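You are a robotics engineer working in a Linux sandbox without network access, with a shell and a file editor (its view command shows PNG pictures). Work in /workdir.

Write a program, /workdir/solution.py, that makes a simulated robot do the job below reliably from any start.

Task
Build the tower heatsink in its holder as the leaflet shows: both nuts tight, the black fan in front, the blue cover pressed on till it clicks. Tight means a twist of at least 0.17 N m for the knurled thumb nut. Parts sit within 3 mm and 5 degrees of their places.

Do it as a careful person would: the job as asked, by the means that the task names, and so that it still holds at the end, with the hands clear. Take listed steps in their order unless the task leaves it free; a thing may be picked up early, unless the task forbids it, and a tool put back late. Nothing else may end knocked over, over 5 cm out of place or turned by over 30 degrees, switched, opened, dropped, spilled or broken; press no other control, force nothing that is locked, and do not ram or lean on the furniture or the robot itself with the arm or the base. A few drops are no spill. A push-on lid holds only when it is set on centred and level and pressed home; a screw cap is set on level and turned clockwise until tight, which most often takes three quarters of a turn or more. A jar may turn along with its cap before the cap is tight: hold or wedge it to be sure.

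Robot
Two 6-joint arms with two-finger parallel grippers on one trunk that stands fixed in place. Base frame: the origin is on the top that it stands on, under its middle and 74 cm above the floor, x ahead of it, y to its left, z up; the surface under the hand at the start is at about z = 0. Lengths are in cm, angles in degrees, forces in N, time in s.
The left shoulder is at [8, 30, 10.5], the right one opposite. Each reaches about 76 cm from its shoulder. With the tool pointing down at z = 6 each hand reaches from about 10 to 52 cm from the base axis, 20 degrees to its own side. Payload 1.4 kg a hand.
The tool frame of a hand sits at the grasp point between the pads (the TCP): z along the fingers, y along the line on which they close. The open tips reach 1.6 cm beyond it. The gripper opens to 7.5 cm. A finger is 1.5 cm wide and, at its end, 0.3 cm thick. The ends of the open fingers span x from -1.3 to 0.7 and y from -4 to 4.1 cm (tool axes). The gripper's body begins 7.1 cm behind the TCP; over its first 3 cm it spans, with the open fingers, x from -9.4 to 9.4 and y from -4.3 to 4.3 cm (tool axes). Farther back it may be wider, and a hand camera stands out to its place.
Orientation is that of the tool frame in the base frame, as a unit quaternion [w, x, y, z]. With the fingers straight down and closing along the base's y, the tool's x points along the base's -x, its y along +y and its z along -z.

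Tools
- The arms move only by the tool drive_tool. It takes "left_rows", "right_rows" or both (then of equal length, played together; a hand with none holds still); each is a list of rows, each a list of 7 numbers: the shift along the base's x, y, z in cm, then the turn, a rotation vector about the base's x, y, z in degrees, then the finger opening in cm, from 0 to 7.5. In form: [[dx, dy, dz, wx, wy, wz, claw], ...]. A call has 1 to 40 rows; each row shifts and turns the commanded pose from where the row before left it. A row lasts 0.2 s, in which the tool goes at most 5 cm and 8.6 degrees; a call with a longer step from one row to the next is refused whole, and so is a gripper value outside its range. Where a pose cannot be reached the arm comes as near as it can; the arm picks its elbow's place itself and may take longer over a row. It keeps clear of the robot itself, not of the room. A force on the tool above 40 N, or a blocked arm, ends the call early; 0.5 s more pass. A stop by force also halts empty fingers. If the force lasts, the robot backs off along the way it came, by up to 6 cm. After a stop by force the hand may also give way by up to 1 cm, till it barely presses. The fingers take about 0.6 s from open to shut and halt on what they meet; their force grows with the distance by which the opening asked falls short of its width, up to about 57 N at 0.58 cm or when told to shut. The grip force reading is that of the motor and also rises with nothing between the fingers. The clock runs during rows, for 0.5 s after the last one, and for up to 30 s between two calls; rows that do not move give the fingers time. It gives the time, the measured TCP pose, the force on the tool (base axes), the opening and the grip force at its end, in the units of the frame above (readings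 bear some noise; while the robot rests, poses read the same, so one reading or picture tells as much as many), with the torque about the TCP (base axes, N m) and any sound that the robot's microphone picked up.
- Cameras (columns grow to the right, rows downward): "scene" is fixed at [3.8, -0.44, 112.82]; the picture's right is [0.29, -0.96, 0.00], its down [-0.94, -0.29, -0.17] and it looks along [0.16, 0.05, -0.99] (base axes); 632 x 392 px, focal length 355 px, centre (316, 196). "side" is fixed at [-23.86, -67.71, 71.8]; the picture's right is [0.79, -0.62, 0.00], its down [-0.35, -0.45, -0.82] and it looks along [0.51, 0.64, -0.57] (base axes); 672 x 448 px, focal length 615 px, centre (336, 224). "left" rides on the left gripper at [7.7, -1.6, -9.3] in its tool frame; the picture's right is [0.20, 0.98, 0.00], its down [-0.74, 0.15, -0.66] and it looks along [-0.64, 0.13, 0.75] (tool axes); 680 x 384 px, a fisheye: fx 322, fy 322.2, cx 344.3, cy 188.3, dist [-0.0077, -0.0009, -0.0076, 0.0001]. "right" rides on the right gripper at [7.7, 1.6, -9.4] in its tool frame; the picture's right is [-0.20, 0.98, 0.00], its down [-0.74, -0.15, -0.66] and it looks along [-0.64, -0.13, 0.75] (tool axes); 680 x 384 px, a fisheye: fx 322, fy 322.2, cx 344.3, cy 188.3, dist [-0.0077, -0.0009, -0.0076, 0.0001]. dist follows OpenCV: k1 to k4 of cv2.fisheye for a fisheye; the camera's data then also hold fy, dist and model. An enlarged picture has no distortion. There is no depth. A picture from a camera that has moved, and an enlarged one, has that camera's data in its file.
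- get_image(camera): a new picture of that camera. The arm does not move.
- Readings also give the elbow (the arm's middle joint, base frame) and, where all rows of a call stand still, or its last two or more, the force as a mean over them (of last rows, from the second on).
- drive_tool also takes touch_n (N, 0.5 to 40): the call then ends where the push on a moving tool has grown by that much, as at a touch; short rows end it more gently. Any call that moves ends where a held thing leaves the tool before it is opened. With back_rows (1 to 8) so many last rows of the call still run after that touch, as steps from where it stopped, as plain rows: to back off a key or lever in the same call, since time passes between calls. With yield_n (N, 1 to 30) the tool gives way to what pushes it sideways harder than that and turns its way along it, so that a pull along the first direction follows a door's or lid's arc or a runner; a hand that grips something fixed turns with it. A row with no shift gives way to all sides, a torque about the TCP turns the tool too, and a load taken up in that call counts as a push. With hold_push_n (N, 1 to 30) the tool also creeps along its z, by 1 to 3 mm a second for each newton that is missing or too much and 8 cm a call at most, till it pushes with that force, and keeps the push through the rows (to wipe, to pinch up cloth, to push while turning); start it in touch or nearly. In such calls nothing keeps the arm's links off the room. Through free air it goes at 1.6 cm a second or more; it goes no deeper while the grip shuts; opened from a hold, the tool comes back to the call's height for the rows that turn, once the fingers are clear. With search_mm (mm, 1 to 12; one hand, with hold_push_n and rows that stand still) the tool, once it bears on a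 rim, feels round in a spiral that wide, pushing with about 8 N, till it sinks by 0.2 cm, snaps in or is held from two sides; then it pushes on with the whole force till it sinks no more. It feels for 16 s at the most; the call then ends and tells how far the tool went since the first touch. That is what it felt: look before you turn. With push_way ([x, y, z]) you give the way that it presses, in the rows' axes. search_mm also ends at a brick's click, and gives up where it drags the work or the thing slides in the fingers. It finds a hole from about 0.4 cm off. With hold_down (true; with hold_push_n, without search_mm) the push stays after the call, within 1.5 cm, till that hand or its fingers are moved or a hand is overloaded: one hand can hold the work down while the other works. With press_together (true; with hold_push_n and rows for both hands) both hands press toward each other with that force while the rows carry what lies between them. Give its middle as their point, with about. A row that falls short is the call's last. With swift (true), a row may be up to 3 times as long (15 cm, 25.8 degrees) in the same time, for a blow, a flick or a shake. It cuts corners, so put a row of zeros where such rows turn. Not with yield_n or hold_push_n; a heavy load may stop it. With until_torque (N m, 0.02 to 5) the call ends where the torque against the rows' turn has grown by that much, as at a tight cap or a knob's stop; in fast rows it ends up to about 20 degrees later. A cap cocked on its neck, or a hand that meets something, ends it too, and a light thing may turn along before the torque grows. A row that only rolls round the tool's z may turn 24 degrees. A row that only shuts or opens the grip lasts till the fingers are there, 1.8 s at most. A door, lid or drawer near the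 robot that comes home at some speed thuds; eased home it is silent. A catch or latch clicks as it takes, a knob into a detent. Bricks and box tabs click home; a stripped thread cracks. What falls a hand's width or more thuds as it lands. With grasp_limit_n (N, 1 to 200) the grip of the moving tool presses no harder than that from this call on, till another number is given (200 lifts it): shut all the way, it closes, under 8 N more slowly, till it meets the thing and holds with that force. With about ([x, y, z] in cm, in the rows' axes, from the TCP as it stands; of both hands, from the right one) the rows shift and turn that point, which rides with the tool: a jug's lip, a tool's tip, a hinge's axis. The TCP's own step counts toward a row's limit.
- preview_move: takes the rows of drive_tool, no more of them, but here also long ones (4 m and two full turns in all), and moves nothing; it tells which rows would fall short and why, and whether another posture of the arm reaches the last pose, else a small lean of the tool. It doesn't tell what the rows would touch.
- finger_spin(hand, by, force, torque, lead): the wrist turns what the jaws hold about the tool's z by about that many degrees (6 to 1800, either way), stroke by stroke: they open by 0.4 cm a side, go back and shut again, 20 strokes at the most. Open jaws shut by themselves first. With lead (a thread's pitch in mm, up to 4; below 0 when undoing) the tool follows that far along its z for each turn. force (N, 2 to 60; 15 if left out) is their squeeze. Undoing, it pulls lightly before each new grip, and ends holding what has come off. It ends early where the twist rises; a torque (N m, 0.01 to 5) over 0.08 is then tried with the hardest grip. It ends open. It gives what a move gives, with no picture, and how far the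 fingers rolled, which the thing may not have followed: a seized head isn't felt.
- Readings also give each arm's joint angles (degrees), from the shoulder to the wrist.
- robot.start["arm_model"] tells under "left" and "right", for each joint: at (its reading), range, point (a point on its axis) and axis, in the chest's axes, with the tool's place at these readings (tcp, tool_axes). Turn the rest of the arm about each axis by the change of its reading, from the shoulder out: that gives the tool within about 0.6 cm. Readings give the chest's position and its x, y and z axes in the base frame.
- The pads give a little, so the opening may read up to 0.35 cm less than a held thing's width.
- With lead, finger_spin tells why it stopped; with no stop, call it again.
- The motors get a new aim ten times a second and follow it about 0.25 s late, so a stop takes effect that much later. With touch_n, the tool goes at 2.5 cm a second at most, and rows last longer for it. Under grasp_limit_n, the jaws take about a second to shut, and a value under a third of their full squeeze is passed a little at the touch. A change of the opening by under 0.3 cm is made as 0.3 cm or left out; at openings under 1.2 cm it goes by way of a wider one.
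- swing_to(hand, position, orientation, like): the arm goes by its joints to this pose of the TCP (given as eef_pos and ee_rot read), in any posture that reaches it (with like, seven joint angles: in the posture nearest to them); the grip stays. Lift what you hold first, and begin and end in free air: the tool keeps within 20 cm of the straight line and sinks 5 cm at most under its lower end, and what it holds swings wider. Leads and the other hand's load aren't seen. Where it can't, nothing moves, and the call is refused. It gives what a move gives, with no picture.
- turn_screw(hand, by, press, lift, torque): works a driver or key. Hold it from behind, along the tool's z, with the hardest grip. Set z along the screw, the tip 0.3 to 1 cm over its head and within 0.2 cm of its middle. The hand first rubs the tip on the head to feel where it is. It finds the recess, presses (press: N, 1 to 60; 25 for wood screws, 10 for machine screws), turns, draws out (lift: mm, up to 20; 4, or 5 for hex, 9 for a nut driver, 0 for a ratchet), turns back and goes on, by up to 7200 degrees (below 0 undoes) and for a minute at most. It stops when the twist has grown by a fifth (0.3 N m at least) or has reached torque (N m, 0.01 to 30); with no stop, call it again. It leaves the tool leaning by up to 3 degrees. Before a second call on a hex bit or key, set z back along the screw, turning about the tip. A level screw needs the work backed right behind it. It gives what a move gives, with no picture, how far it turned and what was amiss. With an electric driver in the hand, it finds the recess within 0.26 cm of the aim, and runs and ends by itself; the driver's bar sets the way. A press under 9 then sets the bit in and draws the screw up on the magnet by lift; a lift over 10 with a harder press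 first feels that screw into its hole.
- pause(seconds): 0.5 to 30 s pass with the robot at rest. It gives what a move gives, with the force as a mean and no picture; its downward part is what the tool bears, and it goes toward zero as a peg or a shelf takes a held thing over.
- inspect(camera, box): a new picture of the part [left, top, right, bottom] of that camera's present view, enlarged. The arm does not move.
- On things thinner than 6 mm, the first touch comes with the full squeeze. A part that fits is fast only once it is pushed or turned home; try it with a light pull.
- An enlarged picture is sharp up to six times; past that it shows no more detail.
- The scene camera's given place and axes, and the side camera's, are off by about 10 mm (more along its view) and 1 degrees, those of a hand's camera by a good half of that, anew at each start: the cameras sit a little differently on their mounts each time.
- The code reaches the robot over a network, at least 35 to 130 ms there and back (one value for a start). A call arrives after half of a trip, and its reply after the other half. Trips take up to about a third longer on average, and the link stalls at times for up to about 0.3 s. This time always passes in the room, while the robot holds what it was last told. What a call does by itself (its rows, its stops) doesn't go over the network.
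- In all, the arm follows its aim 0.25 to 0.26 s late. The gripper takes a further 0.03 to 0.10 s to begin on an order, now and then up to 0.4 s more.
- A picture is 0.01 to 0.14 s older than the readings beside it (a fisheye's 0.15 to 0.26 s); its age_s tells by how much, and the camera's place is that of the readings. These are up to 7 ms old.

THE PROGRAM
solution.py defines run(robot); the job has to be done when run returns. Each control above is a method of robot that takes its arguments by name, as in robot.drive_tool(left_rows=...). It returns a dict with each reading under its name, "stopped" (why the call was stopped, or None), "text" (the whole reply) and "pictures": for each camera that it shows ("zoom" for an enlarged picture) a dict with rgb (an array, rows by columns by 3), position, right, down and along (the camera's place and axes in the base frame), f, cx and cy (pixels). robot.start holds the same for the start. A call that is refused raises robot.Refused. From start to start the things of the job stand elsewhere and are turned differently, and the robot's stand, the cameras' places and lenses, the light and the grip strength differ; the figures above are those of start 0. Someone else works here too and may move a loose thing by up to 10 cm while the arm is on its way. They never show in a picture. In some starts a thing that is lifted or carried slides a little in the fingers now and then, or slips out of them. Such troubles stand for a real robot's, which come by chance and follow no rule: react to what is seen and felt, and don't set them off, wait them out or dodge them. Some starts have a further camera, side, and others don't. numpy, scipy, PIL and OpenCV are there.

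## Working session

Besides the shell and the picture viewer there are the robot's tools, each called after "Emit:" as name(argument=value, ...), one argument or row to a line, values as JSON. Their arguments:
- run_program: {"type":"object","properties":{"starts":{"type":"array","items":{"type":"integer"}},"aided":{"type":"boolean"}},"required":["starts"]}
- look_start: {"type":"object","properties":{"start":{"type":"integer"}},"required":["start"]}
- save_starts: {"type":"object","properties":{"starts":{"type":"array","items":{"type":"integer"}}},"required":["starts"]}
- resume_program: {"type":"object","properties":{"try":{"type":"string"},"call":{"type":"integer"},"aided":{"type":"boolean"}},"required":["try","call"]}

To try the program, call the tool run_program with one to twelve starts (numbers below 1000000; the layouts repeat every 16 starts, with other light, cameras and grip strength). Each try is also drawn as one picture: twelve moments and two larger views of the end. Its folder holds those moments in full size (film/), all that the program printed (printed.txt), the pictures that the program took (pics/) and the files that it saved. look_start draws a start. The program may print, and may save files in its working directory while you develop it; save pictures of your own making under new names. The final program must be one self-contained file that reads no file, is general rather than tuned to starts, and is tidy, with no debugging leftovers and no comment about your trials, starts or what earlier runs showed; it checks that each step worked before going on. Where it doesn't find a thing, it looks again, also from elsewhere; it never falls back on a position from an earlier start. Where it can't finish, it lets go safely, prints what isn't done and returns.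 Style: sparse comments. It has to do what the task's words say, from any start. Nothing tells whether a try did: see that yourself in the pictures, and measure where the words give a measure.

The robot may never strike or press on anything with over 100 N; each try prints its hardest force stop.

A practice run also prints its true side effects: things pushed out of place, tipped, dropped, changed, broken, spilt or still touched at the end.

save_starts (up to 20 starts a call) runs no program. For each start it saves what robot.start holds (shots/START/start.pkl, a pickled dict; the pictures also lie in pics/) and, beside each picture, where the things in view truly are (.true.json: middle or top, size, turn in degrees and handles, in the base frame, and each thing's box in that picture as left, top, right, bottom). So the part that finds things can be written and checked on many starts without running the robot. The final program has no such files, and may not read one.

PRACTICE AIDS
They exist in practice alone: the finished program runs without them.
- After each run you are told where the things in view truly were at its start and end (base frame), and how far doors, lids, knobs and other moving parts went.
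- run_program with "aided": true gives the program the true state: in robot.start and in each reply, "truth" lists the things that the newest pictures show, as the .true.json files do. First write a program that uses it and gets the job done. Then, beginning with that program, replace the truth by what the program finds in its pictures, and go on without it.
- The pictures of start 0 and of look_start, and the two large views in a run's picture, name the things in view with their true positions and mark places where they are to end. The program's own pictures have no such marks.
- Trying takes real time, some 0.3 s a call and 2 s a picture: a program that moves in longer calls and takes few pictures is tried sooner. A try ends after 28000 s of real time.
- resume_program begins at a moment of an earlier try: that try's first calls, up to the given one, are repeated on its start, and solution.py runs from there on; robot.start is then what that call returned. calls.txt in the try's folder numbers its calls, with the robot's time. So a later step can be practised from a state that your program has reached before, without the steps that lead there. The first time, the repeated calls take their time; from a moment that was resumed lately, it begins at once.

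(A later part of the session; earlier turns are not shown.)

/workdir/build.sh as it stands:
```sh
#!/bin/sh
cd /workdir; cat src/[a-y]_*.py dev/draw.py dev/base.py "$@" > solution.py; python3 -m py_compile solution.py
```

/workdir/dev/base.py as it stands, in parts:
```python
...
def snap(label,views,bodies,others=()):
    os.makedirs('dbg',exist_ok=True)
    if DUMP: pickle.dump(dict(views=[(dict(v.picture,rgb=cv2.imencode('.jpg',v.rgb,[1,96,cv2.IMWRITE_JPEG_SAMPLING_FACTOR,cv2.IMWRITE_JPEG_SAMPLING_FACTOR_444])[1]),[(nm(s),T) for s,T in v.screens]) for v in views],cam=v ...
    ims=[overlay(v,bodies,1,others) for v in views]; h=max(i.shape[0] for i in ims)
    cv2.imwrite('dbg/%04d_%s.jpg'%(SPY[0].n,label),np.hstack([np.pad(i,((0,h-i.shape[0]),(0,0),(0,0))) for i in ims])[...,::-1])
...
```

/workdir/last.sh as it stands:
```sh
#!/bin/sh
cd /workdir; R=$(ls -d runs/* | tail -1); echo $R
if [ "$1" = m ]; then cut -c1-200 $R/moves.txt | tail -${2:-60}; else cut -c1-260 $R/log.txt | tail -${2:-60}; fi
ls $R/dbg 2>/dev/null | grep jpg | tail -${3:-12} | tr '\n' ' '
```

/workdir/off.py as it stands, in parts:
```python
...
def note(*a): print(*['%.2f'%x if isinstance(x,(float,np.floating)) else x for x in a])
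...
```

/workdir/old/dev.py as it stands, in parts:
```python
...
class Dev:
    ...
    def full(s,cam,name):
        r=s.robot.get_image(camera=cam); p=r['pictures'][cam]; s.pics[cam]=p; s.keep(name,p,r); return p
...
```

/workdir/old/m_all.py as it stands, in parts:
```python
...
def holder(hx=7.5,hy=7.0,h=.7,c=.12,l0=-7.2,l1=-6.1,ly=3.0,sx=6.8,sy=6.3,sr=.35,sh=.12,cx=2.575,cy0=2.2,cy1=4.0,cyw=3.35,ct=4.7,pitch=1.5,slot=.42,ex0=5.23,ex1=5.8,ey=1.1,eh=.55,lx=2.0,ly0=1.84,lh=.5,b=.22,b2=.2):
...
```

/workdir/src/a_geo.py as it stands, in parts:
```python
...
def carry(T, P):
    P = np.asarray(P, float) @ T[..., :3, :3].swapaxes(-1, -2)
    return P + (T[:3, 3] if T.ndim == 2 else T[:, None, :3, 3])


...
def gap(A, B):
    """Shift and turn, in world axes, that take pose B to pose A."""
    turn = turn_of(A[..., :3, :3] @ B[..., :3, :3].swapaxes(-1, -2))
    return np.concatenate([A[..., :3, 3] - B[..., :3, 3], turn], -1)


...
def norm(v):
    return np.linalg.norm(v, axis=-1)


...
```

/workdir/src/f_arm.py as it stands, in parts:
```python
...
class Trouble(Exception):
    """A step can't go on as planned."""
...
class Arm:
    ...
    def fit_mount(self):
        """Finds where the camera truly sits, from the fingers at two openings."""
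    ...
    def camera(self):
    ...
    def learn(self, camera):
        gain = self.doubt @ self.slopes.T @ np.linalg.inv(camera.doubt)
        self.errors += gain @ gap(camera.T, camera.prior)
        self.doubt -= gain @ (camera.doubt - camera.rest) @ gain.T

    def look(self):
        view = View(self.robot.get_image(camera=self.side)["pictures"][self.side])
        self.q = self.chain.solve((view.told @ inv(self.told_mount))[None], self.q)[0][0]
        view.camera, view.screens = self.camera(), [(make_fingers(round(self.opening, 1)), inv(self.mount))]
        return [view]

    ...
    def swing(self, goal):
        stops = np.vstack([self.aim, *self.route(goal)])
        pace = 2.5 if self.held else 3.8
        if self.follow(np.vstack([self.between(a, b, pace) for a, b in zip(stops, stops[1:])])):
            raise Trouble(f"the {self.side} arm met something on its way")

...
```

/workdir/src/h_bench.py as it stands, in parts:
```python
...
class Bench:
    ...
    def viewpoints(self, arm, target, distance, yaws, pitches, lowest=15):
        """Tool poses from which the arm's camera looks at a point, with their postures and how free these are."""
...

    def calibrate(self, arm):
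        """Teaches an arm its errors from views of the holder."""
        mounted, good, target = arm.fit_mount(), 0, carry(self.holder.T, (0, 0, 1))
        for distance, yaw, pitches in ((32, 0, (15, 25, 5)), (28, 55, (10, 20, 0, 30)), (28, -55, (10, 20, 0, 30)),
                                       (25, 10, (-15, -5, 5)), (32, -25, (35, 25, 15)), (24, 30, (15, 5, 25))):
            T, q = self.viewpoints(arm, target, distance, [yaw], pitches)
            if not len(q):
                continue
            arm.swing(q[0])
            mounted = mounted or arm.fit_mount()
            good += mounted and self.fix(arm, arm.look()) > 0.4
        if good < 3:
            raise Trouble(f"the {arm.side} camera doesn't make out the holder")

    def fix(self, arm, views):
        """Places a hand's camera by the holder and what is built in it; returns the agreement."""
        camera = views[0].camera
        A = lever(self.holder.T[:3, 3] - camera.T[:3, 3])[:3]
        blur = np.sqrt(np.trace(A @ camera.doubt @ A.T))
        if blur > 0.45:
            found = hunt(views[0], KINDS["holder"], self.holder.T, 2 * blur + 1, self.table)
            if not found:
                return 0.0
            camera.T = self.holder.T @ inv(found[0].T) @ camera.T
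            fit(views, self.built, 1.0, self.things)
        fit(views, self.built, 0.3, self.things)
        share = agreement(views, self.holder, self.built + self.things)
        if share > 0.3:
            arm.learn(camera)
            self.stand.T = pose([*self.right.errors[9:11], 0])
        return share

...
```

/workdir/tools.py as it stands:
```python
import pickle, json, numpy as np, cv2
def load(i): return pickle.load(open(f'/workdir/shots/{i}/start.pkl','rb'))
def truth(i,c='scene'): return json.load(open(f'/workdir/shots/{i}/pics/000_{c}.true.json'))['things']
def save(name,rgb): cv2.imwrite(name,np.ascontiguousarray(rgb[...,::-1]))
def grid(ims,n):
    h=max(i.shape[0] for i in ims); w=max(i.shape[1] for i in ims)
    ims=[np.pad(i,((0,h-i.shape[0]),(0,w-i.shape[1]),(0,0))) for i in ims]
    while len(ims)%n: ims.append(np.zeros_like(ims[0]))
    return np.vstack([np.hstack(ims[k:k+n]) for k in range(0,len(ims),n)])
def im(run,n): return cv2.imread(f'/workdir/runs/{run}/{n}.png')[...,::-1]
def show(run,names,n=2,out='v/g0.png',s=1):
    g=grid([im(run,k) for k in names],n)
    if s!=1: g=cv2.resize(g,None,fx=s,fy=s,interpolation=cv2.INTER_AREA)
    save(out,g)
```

```bash
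cd /workdir && cat src/j_steps.py dev/t.py dev/base.py dev/draw.py dev/park.py off.py vw.py
```

```text
# ---------------------------------------------------------------- the steps of the leaflet

BAR_Z, NUT_Z, THREAD_START, LEAD = 2.2, 3.0, 3.45, 0.08
TIGHT = 0.3
BUILDING = {
    "base": leaning((0, 0, 0.5), 90, (20, 25), 5.2, 5.9, 3.4 * Z),
    "pipe": leaning((0.6, 0, 5), 0, (45, 40, 50), 2 * (LEG_Y + PIPE_R), OPEN, -3 * X),
    "bar": leaning((3.9, 0, 0.2), 0, (0, -3), 2.8, 4.6, 2.6 * Z),
    "pack": leaning((0, -0.8, 0.9), 90, (25, 30, 20), 5.2, 7, 2.2 * Z),
}


class Job(Hands):
    def place(self, x, z, yaw=0.0):
        return self.holder.T @ flat(x, 0, z, yaw)

    def next_one(self, name):
        return min(self.named(name), key=lambda b: b.T[0, 3] if name == "pipe" else norm(b.T[:2, 3] - self.holder.T[:2, 3]))

    def region(self, x, y, z):
        return carry(self.holder.T, lattice(x, y, z, 2))

    def set_base(self):
        arm, T = self.right, self.place(0, PLATE)
        self.fetch(self.next_one("base"), arm, BUILDING["base"])
        focus = self.region((-6, 6), (-3, 3), (1, 4))
        arm.go(raised(T, 5.2) @ inv(arm.grip), 0.3)
        self.align(arm, raised(T, 5.2), focus, 0.2)
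        self.align(arm, raised(T, 1.3), focus)
        self.lower(arm, T)
        self.seated(arm, self.let_go(arm), T)

    def set_pipe(self, x):
        arm, T = self.left, self.place(x, PLATE + 0.5)
        self.fetch(self.next_one("pipe"), arm, BUILDING["pipe"])
        arm.go(raised(T, 4.3) @ inv(arm.grip), 0.3)
        self.align(arm, raised(T, 4.3), self.region((-2, 2), (-4, 4), (2, 9)))
        self.lower(arm, T)
        self.seated(arm, self.let_go(arm), T)

    def set_bar(self):
        arm, T = self.right, self.place(0, BAR_Z)
        self.fetch(self.next_one("bar"), arm, BUILDING["bar"])
        above = T @ pose((3.9, 0, 15.3), (0, -17, 0)) @ pose((-3.9, 0, 0))
        arm.go(above @ inv(arm.grip), 0.3)
        self.align(arm, above, self.region((-5.5, 5.5), (-3, 3), (12, 15)), 0.25)
        arm.line(raised(T, 4) @ inv(arm.grip), touch_n=12)
        self.align(arm, raised(T, 2.2), self.region((-5.5, 5.5), (-2, 2), (2, 5)), 0.07)
        self.lower(arm, T)
        self.seated(arm, self.let_go(arm), T)

    def stroke_span(self, arm, stud, grasp):
        """The longest span of yaws through which the hand can turn a nut on a stud."""
        yaws, free = np.arange(-60, 190, 2.0), True
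        for z in (0, 1.2):
            q, room = arm.solve([stud @ flat(0, 0, z, yaw) @ grasp.T for yaw in yaws])
            spare = [b for b in self.built[1:] if b.name in ("base", "bar")]
            free &= (room > 2) & (arm.clearance(q, 3.0, spare, other=False) > 0.25)
        runs = np.flatnonzero(np.diff(np.r_[0, free, 0])).reshape(-1, 2) - [0, 1]
        return max(yaws[runs], key=np.ptp, default=np.zeros(2))

    def set_nut(self, x, pitches):
        arm, stud = self.right, self.place(x, NUT_Z)
        grasps = leaning((0, 0, 0.3), 0, pitches, 2 * NUT_R, 3.8, 2.2 * Z)
        spans = {g: self.stroke_span(arm, stud, g) for g in grasps}
        note('spans', *spans.values())
        widest = max(np.ptp(span) for span in spans.values())
        self.fetch(self.next_one("nut"), arm, [g for g in grasps if np.ptp(spans[g]) > 0.8 * widest])
        low, high = spans[arm.grasp]
        T = self.place(x, THREAD_START, high - 4)
        focus = self.region((x - 1.5, x + 1.5), (-1.5, 1.5), (3, 5.5))
        arm.go(raised(T, 1.5) @ inv(arm.grip), 0.3)
        self.align(arm, raised(T, 0.9), focus, 0.07)
        self.lower(arm, T, 5)
        keep(self, 'nut%+d' % x)
        self.screw(arm, x, low, high)
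        self.seated(arm, self.let_go(arm), stud)

    def screw(self, arm, x, low, high):
        def postures(yaws):
            z = max(THREAD_START - LEAD * turned / 360, NUT_Z)
            return arm.solve([self.place(x, z, yaw) @ inv(arm.grip) for yaw in yaws], arm.q)[0]

        def yaw_now():
            return wrap(yaw_of(inv(self.holder.T) @ arm.T @ arm.grip) - high) + high

        def regrip():
            back = postures(np.linspace(yaw_now(), high, rows + 1)[1:])
            return np.vstack([arm.aim, back, back[-1], back[-1]]), [3.0] * (rows + 2) + [0.0]

        turned, rows = 0, int((high - low) / 7.5) + 1
        stopped = arm.follow(postures(np.linspace(yaw_now(), low, 2 * rows + 1)[1:]), until_torque=TIGHT)
        while not stopped and turned < 3000:
            q, claws = regrip()
            q = np.vstack([q, postures(np.linspace(high, low, rows + 1)[1:])])
            stopped = arm.follow(q, claws + [0.0] * rows, until_torque=TIGHT)
            turned += high - low
            note('stroke', turned, yaw_now(), arm.torque, arm.force, arm.opening, truly(self, arm.held)[:40])
        keep(self, 'snug%+d' % x)
        for _ in range(3):
            arm.follow(*regrip())
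            for yaw in np.arange(high - 3, low - 1, -3):
                arm.follow(postures([yaw]))
                note('tighten', yaw, yaw_now(), arm.torque, arm.opening, truly(self, arm.held)[:40])
                if arm.torque[2] > TIGHT:
                    return

    def set_pack(self, level):
        arm, T = self.right, self.place(0, COMB_TOP + level * PACK_H)
        self.fetch(self.next_one("pack"), arm, BUILDING["pack"])
        above = self.place(0, PLATE + 0.5 + PIPE_H + 0.6)
        arm.go(raised(above, 0.6) @ inv(arm.grip), 0.3)
        self.align(arm, above, self.region((-3, 3), (-4.2, 4.2), (11, 16.5)), 0.08)
        keep(self, 'over_pack%d' % level)
        self.lower(arm, T)
        self.seated(arm, self.let_go(arm), T)
def run(robot):
    SPY[0]=robot=Spy(robot); j=Job(robot); j.survey()
    note([(b.name,b.T[:2,3],round(yaw_of(b.T))) for b in j.things+j.built])
    for a in j.arms:
        j.calibrate(a); note(a.errors[:15])
        if a is j.left: j.park(a)
    keep(j,'cal')
    j.set_base(); keep(j,'base')
    for x in (PITCH,0,-PITCH): j.set_pipe(x)
    keep(j,'pipes')
    j.set_bar(); keep(j,'bar')
    j.set_nut(-STUD_X,(-30,-25,-20)); keep(j,'nut1')
    j.set_nut(STUD_X,(0,-3,-6)); keep(j,'nut2')
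    for k in range(4): j.set_pack(k); keep(j,'pack%d'%k)

import pickle, os, time
np.set_printoptions(precision=2,suppress=True,linewidth=200)
class Spy:
    def __init__(s,r,n=0): s.r=r; s.n=n; s.start=r.start; s.Refused=r.Refused; s.truth={}; s.t=0
    def __getattr__(s,k):
        f=getattr(s.r,k)
        def g(**kw):
            s.n+=1; out=f(**kw); s.t=out.get('t',s.t)
            if out.get('truth'): s.truth=out['truth']
            if k not in('get_image','inspect'):
                h='left' if 'left_rows' in kw or kw.get('hand')=='left' else 'right'; rows=np.array(kw.get(h+'_rows',[[0]*7]))
                extra=[l for l in out['text'].split('\n') if any(w in l.lower() for w in('sound','click','thud','crack','short','search','slid'))]
                CALLS.write('%d %s t%.0f %s n%d d%s c%.2f %s -> p%s F%s M%s o%.2f g%.0f %s %s\n'%(s.n,k[:5],s.t,h[0],len(rows),rows[:,:6].sum(0),rows[-1,6],{a:b for a,b in kw.items() if 'rows' not in a} or '',np.array(out[h+'_eef_pos']),np.array(out.get(h+'_mean force',out[h+'_wrist_force'])),np.array(out[h+'_ft_torque']),out[h+'_opening'],out[h+'_finger_force'],out['stopped'] or '',extra or '')); CALLS.flush()
            return out
        return g
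CALLS=open('moves.txt','w'); LOG=open('log.txt','w'); SPY=[None]; T0=time.time()
def note(*a):
    line=' '.join('%.2f'%x if isinstance(x,(float,np.floating)) else str(x) for x in a)
    LOG.write('%d %s\n'%(SPY[0].n,line)); LOG.flush(); CALLS.write('# '+line+'\n')
def snap(label,views,bodies,others=()):
    os.makedirs('dbg',exist_ok=True)
    if DUMP: pickle.dump(dict(views=[(dict(v.picture,rgb=cv2.imencode('.jpg',v.rgb,[1,96,cv2.IMWRITE_JPEG_SAMPLING_FACTOR,cv2.IMWRITE_JPEG_SAMPLING_FACTOR_444])[1]),[(nm(s),T) for s,T in v.screens]) for v in views],cam=views[0].camera.T,prior=views[0].camera.prior,doubt=views[0].camera.doubt,bodies=[(nm(b.shape),b.T) for b in bodies],others=[(nm(b.shape),b.T) for b in others],truth=SPY[0].truth),open('dbg/%04d_%s.pkl'%(SPY[0].n,label),'wb'))
    ims=[overlay(v,bodies,1,others) for v in views]; h=max(i.shape[0] for i in ims)
    cv2.imwrite('dbg/%04d_%s.jpg'%(SPY[0].n,label),np.hstack([np.pad(i,((0,h-i.shape[0]),(0,0),(0,0))) for i in ims])[...,::-1])
class P(pickle.Pickler):
    def persistent_id(s,o):
        if isinstance(o,Spy): return 'robot'
        for k,v in SHAPES.items():
            if o is v: return k
    def reducer_override(s,o):
        if isinstance(o,type) and o.__name__ in globals() and globals()[o.__name__] is o and o.__module__==P.__module__: return (eval,('__import__("builtins").G["%s"]'%o.__name__,))
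        return NotImplemented
class U(pickle.Unpickler):
    def persistent_load(s,k): return SPY[0] if k=='robot' else SHAPES[k]
import builtins; builtins.G=globals()
def keep(job,label):
    P(open('ck_%s.pkl'%label,'wb')).dump((SPY[0].n,job.robot.start,job)); note('CHECKPOINT',label,'t=%.0f real=%.0f'%(SPY[0].t,time.time()-T0))
def restore(robot,path):
    SPY[0]=Spy(robot); n,start,job=U(open(path,'rb')).load(); SPY[0].n=n; SPY[0].start=start; return job
TRUE={'base':'copper base','pipe':'heat pipe','bar':'clamp bar','nut':'thumb nut','pack':'fin pack','cover':'top cover','black fan':'fan','white fan':'fan'}
def truly(job,body):
    """true centre/yaw/tilt of the nearest such thing, and my estimate, both from the holder"""
    tr=SPY[0].truth
    if not tr or body is None: return ''
    if isinstance(tr,dict): tr=tr.get('things',tr)
    h=job.holder.T; H=np.array([32,-5.5,0] if h[0,3]<34.7 else [37,-10.5,0])
    T=next((a.T@a.grip for a in job.arms if a.held is body),body.T); T=inv(h)@T
    c=carry(T,(body.shape.low+body.shape.high)/2)
    ts=[t for t in tr if TRUE[body.name] in t['name']]
    if not ts: return 'unseen'
    t=min(ts,key=lambda t:norm(t['centre']-H-c))
    return 'TRUE %s yaw %s tilt %s | mine %s %.1f %.1f'%(t['centre']-H,t['yaw'],t['tilt'],c,wrap(yaw_of(T)-90,180),tilt_of(T))
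DUMP=True
def nm(s): return next((k for k,v in SHAPES.items() if v is s),None) or round(2*(s.lines[:,1].max()-FINGER[-1,4]),1)
def overlay(view,bodies,s=1,others=(),crop=None):
    o=cv2.resize(view.rgb,None,fx=s,fy=s,interpolation=cv2.INTER_CUBIC) if s!=1 else view.rgb.copy()
    U=[]
    for b in bodies:
        t=Trace(view,b,[*bodies,*others])
        if len(t.P)<2: continue
        t.search(3); m,w=t.match(1.5); U.append(t.u)
        for u,k in zip(t.u,w):
            cv2.circle(o,tuple(((u*s-.5)*16).astype(int).tolist()),12,(255,0,255) if k>.3 else (255,255,0) if k>.1 else (0,0,255),-1,cv2.LINE_AA,4)
    if crop and U:
        u=U[-1]*s; lo=np.maximum(u.min(0)-crop,0).astype(int); hi=(u.max(0)+crop).astype(int); o=o[lo[1]:hi[1],lo[0]:hi[0]]
    return o
def fitsize(o,n):
    k=n/max(o.shape[:2]); return cv2.resize(o,None,fx=k,fy=k,interpolation=cv2.INTER_AREA if k<1 else cv2.INTER_CUBIC)

import pickle
def run(robot):
    arms=[Arm(robot,s,lambda:[]) for s in('left','right')]; arms[0].other,arms[1].other=arms[::-1]
    L={'start':robot.start}
    for a in arms:
        T=a.T; print(a.line(tool_at(T[:3,3]+[-1,0,8],0,22),2)); 
        L[a.side]=[v.picture for v in a.look()]
        q=np.array([-90,-10,100,76,90,0.]); a.follow(np.vstack([a.between(a.q,q*[0,1,1,1,1,1],3.8),a.between(q*[0,1,1,1,1,1],q,3.8)])); print(a.q,a.T[:3,3],a.reply['stopped'])
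        L[a.side]+=[v.picture for v in a.look()]
    r=robot.get_image(camera='scene'); print(list(r)); v=View(r['pictures']['scene']); L['scene']=v.picture; L['truth']=r.get('truth'); L['tiles']=[]
    for x in(18,50):
        for y in(-36,-12,12,34):
            p=np.array([x,y,0.]); u=v.project(p); h=v.pixels(p)*23; half=np.array([h*632/392,h]); 
            u=np.clip(u,half,v.size-half)
            L['tiles'].append(robot.inspect(camera='scene',box=[int(k) for k in(*(u-half),*(u+half))])['pictures']['zoom'])
    pickle.dump(L,open('log.pkl','wb'))
exec(open("/workdir/vt.py").read())
import os
os.makedirs('/tmp/off',exist_ok=True); _d=os.getcwd(); os.chdir('/tmp/off'); exec(open('/workdir/dev/base.py').read()); os.chdir(_d)
class FR:
    start=None; Refused=Exception
def note(*a): print(*['%.2f'%x if isinstance(x,(float,np.floating)) else x for x in a])
G=builtins.G; G['note']=note
def ck(run,label):
    import glob
    return restore(FR(),glob.glob('/workdir/runs/%03d_*/ck_%s.pkl'%(run,label))[0])
def why(a,q,opening=None):
    P,r=a.balls(np.atleast_2d(q),opening); out=[]
    for b in a.obstacles():
        d=b.shape.distance(carry(inv(b.T),P[0]),r+3)-r
        if d.min()<3: out.append((getattr(b,'name','wall'),round(d.min(),2),int(d.argmin())-len(r),P[0][d.argmin()],r[d.argmin()]))
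    return out
def shp(n): return SHAPES[n] if isinstance(n,str) else make_fingers(n)
def dump(path):
    d=pickle.load(open(path,'rb')); cam=Body(None,d['cam'],spread((.5,.5,.5,2,2,2))); vs=[]
    for p,sc in d['views']:
        v=View(dict(p,rgb=cv2.imdecode(p['rgb'],1)),cam); v.screens=[(shp(n),T) for n,T in sc]; vs.append(v)
    def B(n,T): b=Body(shp(n),T); b.name=n; return b
    d['views']=vs; d['bodies']=[B(*x) for x in d['bodies']]; d['others']=[B(*x) for x in d['others']]; return d
def pfit(make,p,free,cases,reach=(6,4,3,2.5,2.5),sig=.3):
    """cases: (views, body, others, mover); make(p)->Shape"""
    p=dict(p); p0=dict(p)
    for r in reach:
        S=make(p); D={k:make({**p,k:p[k]+.004}) for k in free}
        H=np.eye(len(free))/sig**2; g=np.array([(p0[k]-p[k])/sig**2 for k in free]); sc=[]
        for views,body,others,mover in cases:
            body.shape=S; fit(views,[body],r*.02,others); sc.append(agreement(views,body,others))
            Js=[];ws=[];ms=[]
            for v in views:
                t=Trace(v,body,others)
                if len(t.P)<8: continue
                t.search(r); m,w=t.match(r*.5); sl=t.slopes(); eye=carry(inv(body.T),v.camera.T[:3,3]); cols=[]
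                for k in free:
                    P=D[k].edges(eye)[0]
                    if len(P)!=len(S.edges(eye)[0]): print('count',k); cols.append(0*m); continue
                    d=(P[t.index]-t.P)/.004; d[norm(d)>5]=0; cols.append((sl*(d@body.T[:3,:3].T)).sum(1))
                Js.append(np.c_[np.array(cols).T,sl,np.radians(np.cross(t.world-body.T[:3,3],sl))]); ws.append(w*t.weight/r**2); ms.append(m)
            if not Js: continue
            J,w,m=np.vstack(Js),np.concatenate(ws),np.concatenate(ms); A=(J.T*w)@J; b=J.T@(w*m); n=len(free)
            K=A[:n,n:]@np.linalg.inv(A[n:,n:]+np.linalg.inv(spread((.5,.5,.5,2,2,2)))); H+=A[:n,:n]-K@A[n:,:n]; g+=b[:n]-K@b[n:]
        for k,s in zip(free,np.linalg.solve(H,g)): p[k]+=float(s)
    print('agree',np.round(sc,2)); print({k:'%.3f+-%.3f'%(p[k],s) for k,s in zip(free,np.sqrt(np.diag(np.linalg.inv(H))))}); return p
import sys,glob,cv2,numpy as np
R=sorted(glob.glob('/workdir/runs/*'))[-1]
args=sys.argv[1:]
if args[0].startswith('r='): R=glob.glob('/workdir/runs/%03d_*'%int(args.pop(0)[2:]))[0]
W=1300
if args[0].startswith('w='): W=int(args.pop(0)[2:])
ims=[cv2.imread(sorted(glob.glob(R+'/dbg/*'+a+'*jpg') or glob.glob(R+'/pics/*'+a+'*png') or glob.glob(R+'/'+a))[0]) for a in args]
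rows=[];row=[]
for i in ims:
    if row and sum(k.shape[1] for k in row)+i.shape[1]>1400: rows.append(row); row=[]
    row.append(i)
rows.append(row)
rows=[np.hstack([np.pad(i,((0,max(k.shape[0] for k in r)-i.shape[0]),(0,0),(0,0))) for i in r]) for r in rows]
w=max(r.shape[1] for r in rows); o=np.vstack([np.pad(r,((0,0),(0,w-r.shape[1]),(0,0))) for r in rows])
k=min(1,W/w); cv2.imwrite('/workdir/v/a.png',cv2.resize(o,None,fx=k,fy=k,interpolation=cv2.INTER_AREA))
```

```bash
cd /workdir && ./last.sh l 40; echo; ./last.sh m 30; cat runs/020_start3/printed.txt | tail -20; ls runs/020_start3 runs/020_start3/pics
```

```text
runs/020_start3
11 [('leaflet', array([ 52.42, -10.12]), -2), ('carton', array([48.34, 43.89]), -1), ('carton', array([ 47.13, -59.18]), -1), ('rack', array([44.53, 18.84]), -1), ('cover', array([45.27,  2.  ]), 164), ('base', array([28.17, 20.02]), 148), ('nut', array([33.39

runs/020_start3
1 drive t2 l n7 d[ -1.     0.     8.     0.43 -22.11   0.07] c7.50  -> p[38.58 29.56 21.21] F[0.93 0.46 0.82] M[-0.02 -0.02 -0.01] o7.50 g0  
2 drive t6 l n17 d[-32.73  23.77  -3.15   0.04   7.99  89.78] c7.50  -> p[ 6.05 53.52 18.23] F[-0.44 -0.48 -1.14] M[ 0.02 -0.01  0.03] o7.50 g0  
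3 drive t8 r n7 d[ -1.     0.     8.    -0.43 -21.77  -0.07] c7.50  -> p[ 38.85 -29.68  21.04] F[ 1.58 -0.02  1.38] M[0.   0.   0.01] o7.50 g0  
4 drive t12 r n17 d[-32.81 -23.68  -2.98  -0.02   8.   -89.78] c7.50  -> p[  6.07 -53.38  17.94] F[-0.5   0.56  0.  ] M[ 0.02 -0.01 -0.01] o7.50 g0  
# [('leaflet', array([ 52.42, -10.12]), -2), ('carton', array([48.34, 43.89]), -1), ('carton', array([ 47.13, -59.18]), -1), ('rack', array([44.53, 18.84]), -1), ('cover', array([45.27,  2.  ]), 164),
12 drive t29 l n2 d[0. 0. 0. 0. 0. 0.] c7.50  -> p[ 6.05 53.51 18.22] F[0.2  0.23 0.13] M[ 0.   -0.02 -0.01] o7.50 g0  
14 drive t31 l n2 d[0. 0. 0. 0. 0. 0.] c2.50  -> p[ 6.05 53.49 18.23] F[0.03 0.9  0.54] M[0.03 0.03 0.05] o2.54 g0  
16 drive t32 l n2 d[0. 0. 0. 0. 0. 0.] c7.50  -> p[ 6.06 53.5  18.23] F[0.02 0.07 0.04] M[0.   0.01 0.01] o7.50 g0  
17 drive t38 l n25 d[  18.89  -52.41   -3.12    0.22   -0.69 -142.59] c7.50  -> p[24.95  1.25 15.06] F[-1.54  1.52 -0.95] M[-0.01 -0.04 -0.05] o7.50 g0  
19 drive t41 l n7 d[  6.48   6.76  -1.01 -17.47  -4.81 -25.58] c7.50  -> p[31.4   7.99 13.86] F[ 1.01 -0.32  0.8 ] M[0.02 0.04 0.04] o7.50 g0  
21 drive t44 l n10 d[ -3.05 -14.19   0.67  17.04   0.38  53.32] c7.50  -> p[28.25 -6.44 14.65] F[-0.93  1.6  -0.65] M[-0.01  0.02 -0.02] o7.50 g0  
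Traceback (most recent call last):
  File "solution.py", line 1643, in run
    j.calibrate(a); note(a.errors[:15])
    ~~~~~~~~~~~^^^
  File "solution.py", line 1200, in calibrate
    raise Trouble(f"the {arm.side} camera doesn't make out the holder")
<run_path>.Trouble: the left camera doesn't make out the holder
runs/020_start3:
calls.txt
film
film.png
log.txt
moves.txt
pics
printed.txt
solution.py

runs/020_start3/pics:
000_left.json
000_left.png
000_right.json
000_right.png
000_scene.json
000_scene.png
000_side.json
000_side.png
007_scene.json
007_scene.png
008_zoom.json
008_zoom.png
009_zoom.json
009_zoom.png
010_zoom.json
010_zoom.png
011_zoom.json
011_zoom.png
012_zoom.json
012_zoom.png
013_zoom.json
013_zoom.png
016_left.json
016_left.png
018_left.json
018_left.png
022_left.json
022_left.png
024_left.json
024_left.png
027_left.json
027_left.png
```

```bash
cd /workdir && cat vt.py | head -40; python3 vw.py 022_left 024_left 027_left 007_scene
```

```text
import glob,sys,time
from tools import *
for f in sorted(glob.glob('/workdir/src/[a-y]_*.py')): exec(compile(open(f).read(),f,'exec'))
np.set_printoptions(precision=2,suppress=True,linewidth=200)
exec(open('/workdir/dev/draw.py').read())
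class Fake:
    def __init__(s,st): s.start=load(st)
```

View /workdir/v/a.png

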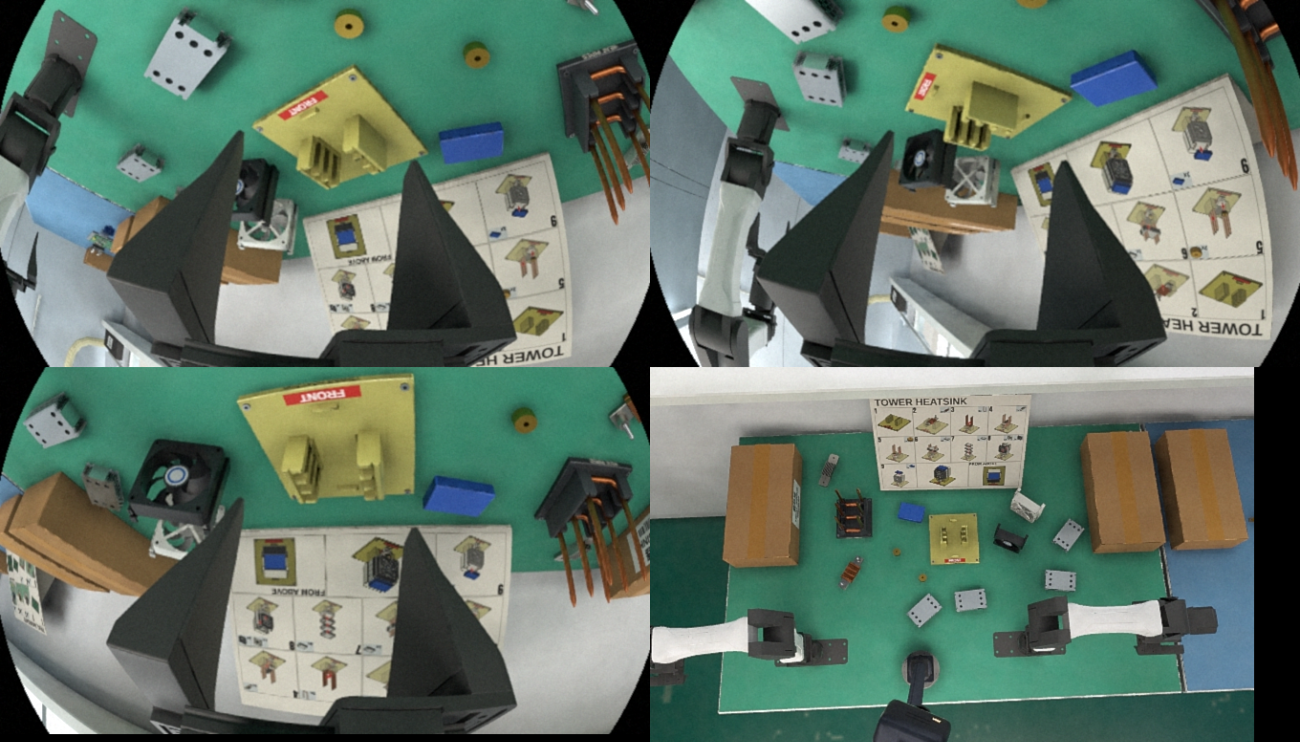

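```bash
cd /workdir && python3 - <<'E'
import re
s=open('src/h_bench.py').read()
a=s.index('    def calibrate(self, arm):'); b=s.index('    def fix(self')
s=s[:a]+'''    def calibrate(self, arm):
        """Teaches an arm its errors from views of the holder that differ as much as they can."""
        mounted, good, target = arm.fit_mount(), 0, carry(self.holder.T, (0, 0, 1))
        q = np.vstack([self.viewpoints(arm, target, far, range(-60, 61, 15), range(-15, 40, 10))[1] for far in (22, 30)])
        apart = np.full(len(q), np.inf)
        for k in range(min(len(q), 10)):
            goal = q[apart.argmax() if k else norm(q - q.mean(0)).argmin()]
            apart = np.minimum(apart, norm(q - goal))
            arm.swing(goal)
            mounted = mounted or arm.fit_mount()
            good += mounted and self.fix(arm, arm.look()) > 0.3
            if good == 5:
                return
        if good < 3:
            raise Trouble(f"the {arm.side} camera doesn't make out the holder")

'''+s[b:]
s=s.replace('''        if share > 0.3:
            arm.learn(camera)''','''        note('fix', arm.side, blur, share, gap(camera.T, camera.prior))
        snap('fix', views, self.built)
        if share > 0.3:
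            arm.learn(camera)''')
s=s.replace('''            if not found:
                return 0.0
            camera.T''','''            if not found:
                snap('nofix', views, self.built)
                return 0.0
            camera.T''')
open('src/h_bench.py','w').write(s)
E
./build.sh dev/t.py
```

```text
(no output)
```

Emit:
run_program(
  starts=[3],
  aided=true,
)

```text
start 3: the program crashed; ended at 554 s after 316 calls; force stops 0; side effects: none; picture: runs/021_start3/film.png
truly, at the start (base frame, cm): copper base block middle [28.2, 19.4, 1.6], turned 58.0 degrees; looped heat pipe middle [40.6, 18.5, 7.0], turned -90.0 degrees; looped heat pipe middle [44.4, 18.5, 7.0], turned -90.0 degrees; looped heat pipe middle [48.4, 18.5, 7.0], turned -90.0 degrees; clamp bar middle [60.1, 26.3, 0.9], turned -110.0 degrees; fin pack middle [18.6, -14.3, 1.0], turned 95.0 degrees; fin pack middle [23.1, -40.1, 1.0], turned -98.0 degrees; fin pack middle [16.2, -1.3, 1.0], turned -49.0 degrees; fin pack middle [36.5, -43.7, 1.0], turned -40.0 degrees; slide-on fan middle [35.1, -26.2, 4.2], turned -116.0 degrees; slide-on fan middle [44.8, -31.8, 4.2], turned -128.0 degrees; knurled thumb nut middle [25.6, -1.1, 0.7], turned -63.0 degrees; knurled thumb nut middle [33.5, 6.2, 0.7], turned -114.0 degrees; top cover middle [45.5, 1.7, 0.7], turned -105.0 degrees; carton middle [48.0, 43.5, 4.5], turned 0.0 degrees; tower heatsink leaflet middle [62.2, -10.5, 13.3], turned -91.0 degrees
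truly, at the end (base frame, cm): copper base block middle [37.0, -10.5, 2.4], turned 91.0 degrees; looped heat pipe middle [38.4, -10.5, 7.6], turned -90.0 degrees; looped heat pipe middle [36.9, -10.5, 7.6], turned -90.0 degrees; looped heat pipe middle [35.5, -10.5, 7.6], turned -90.0 degrees; clamp bar middle [37.1, -10.5, 3.1], turned 91.0 degrees; fin pack middle [18.6, -14.3, 1.0], turned 95.0 degrees; fin pack middle [23.1, -40.1, 1.0], turned -98.0 degrees; fin pack middle [16.2, -1.3, 1.0], turned -49.0 degrees; fin pack middle [36.5, -43.7, 1.0], turned -40.0 degrees; slide-on fan middle [35.1, -26.2, 4.2], turned -116.0 degrees; slide-on fan middle [44.8, -31.8, 4.2], turned -128.0 degrees; knurled thumb nut middle [31.4, -16.5, 1.8], turned -123.0 degrees; knurled thumb nut middle [41.6, 7.5, 0.7], turned -106.0 degrees; top cover middle [45.5, 1.7, 0.7], turned -105.0 degrees; tower heatsink leaflet middle [62.2, -10.5, 13.3], turned -91.0 degrees; carton middle [48.0, 43.5, 4.5], turned 0.0 degrees
Traceback (most recent call last):
  File "solution.py", line 1656, in run
    j.set_nut(STUD_X,(0,-3,-6)); keep(j,'nut2')
    ~~~~~~~~~^^^^^^^^^^^^^^^^^^
  File "solution.py", line 1526, in set_nut
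    self.fetch(self.next_one("nut"), arm, [g for g in grasps if np.ptp(spans[g]) > 0.8 * widest])
    ~~~~~~~~~~^^^^^^^^^^^^^^^^^^^^^^^^^^^^^^^^^^^^^^^^^^^^^^^^^^^^^^^^^^^^^^^^^^^^^^^^^^^^^^^^^^^
  File "solution.py", line 1361, in fetch
    raise Trouble(f"the {body.name} can't be taken")
<run_path>.Trouble: the nut can't be taken
```

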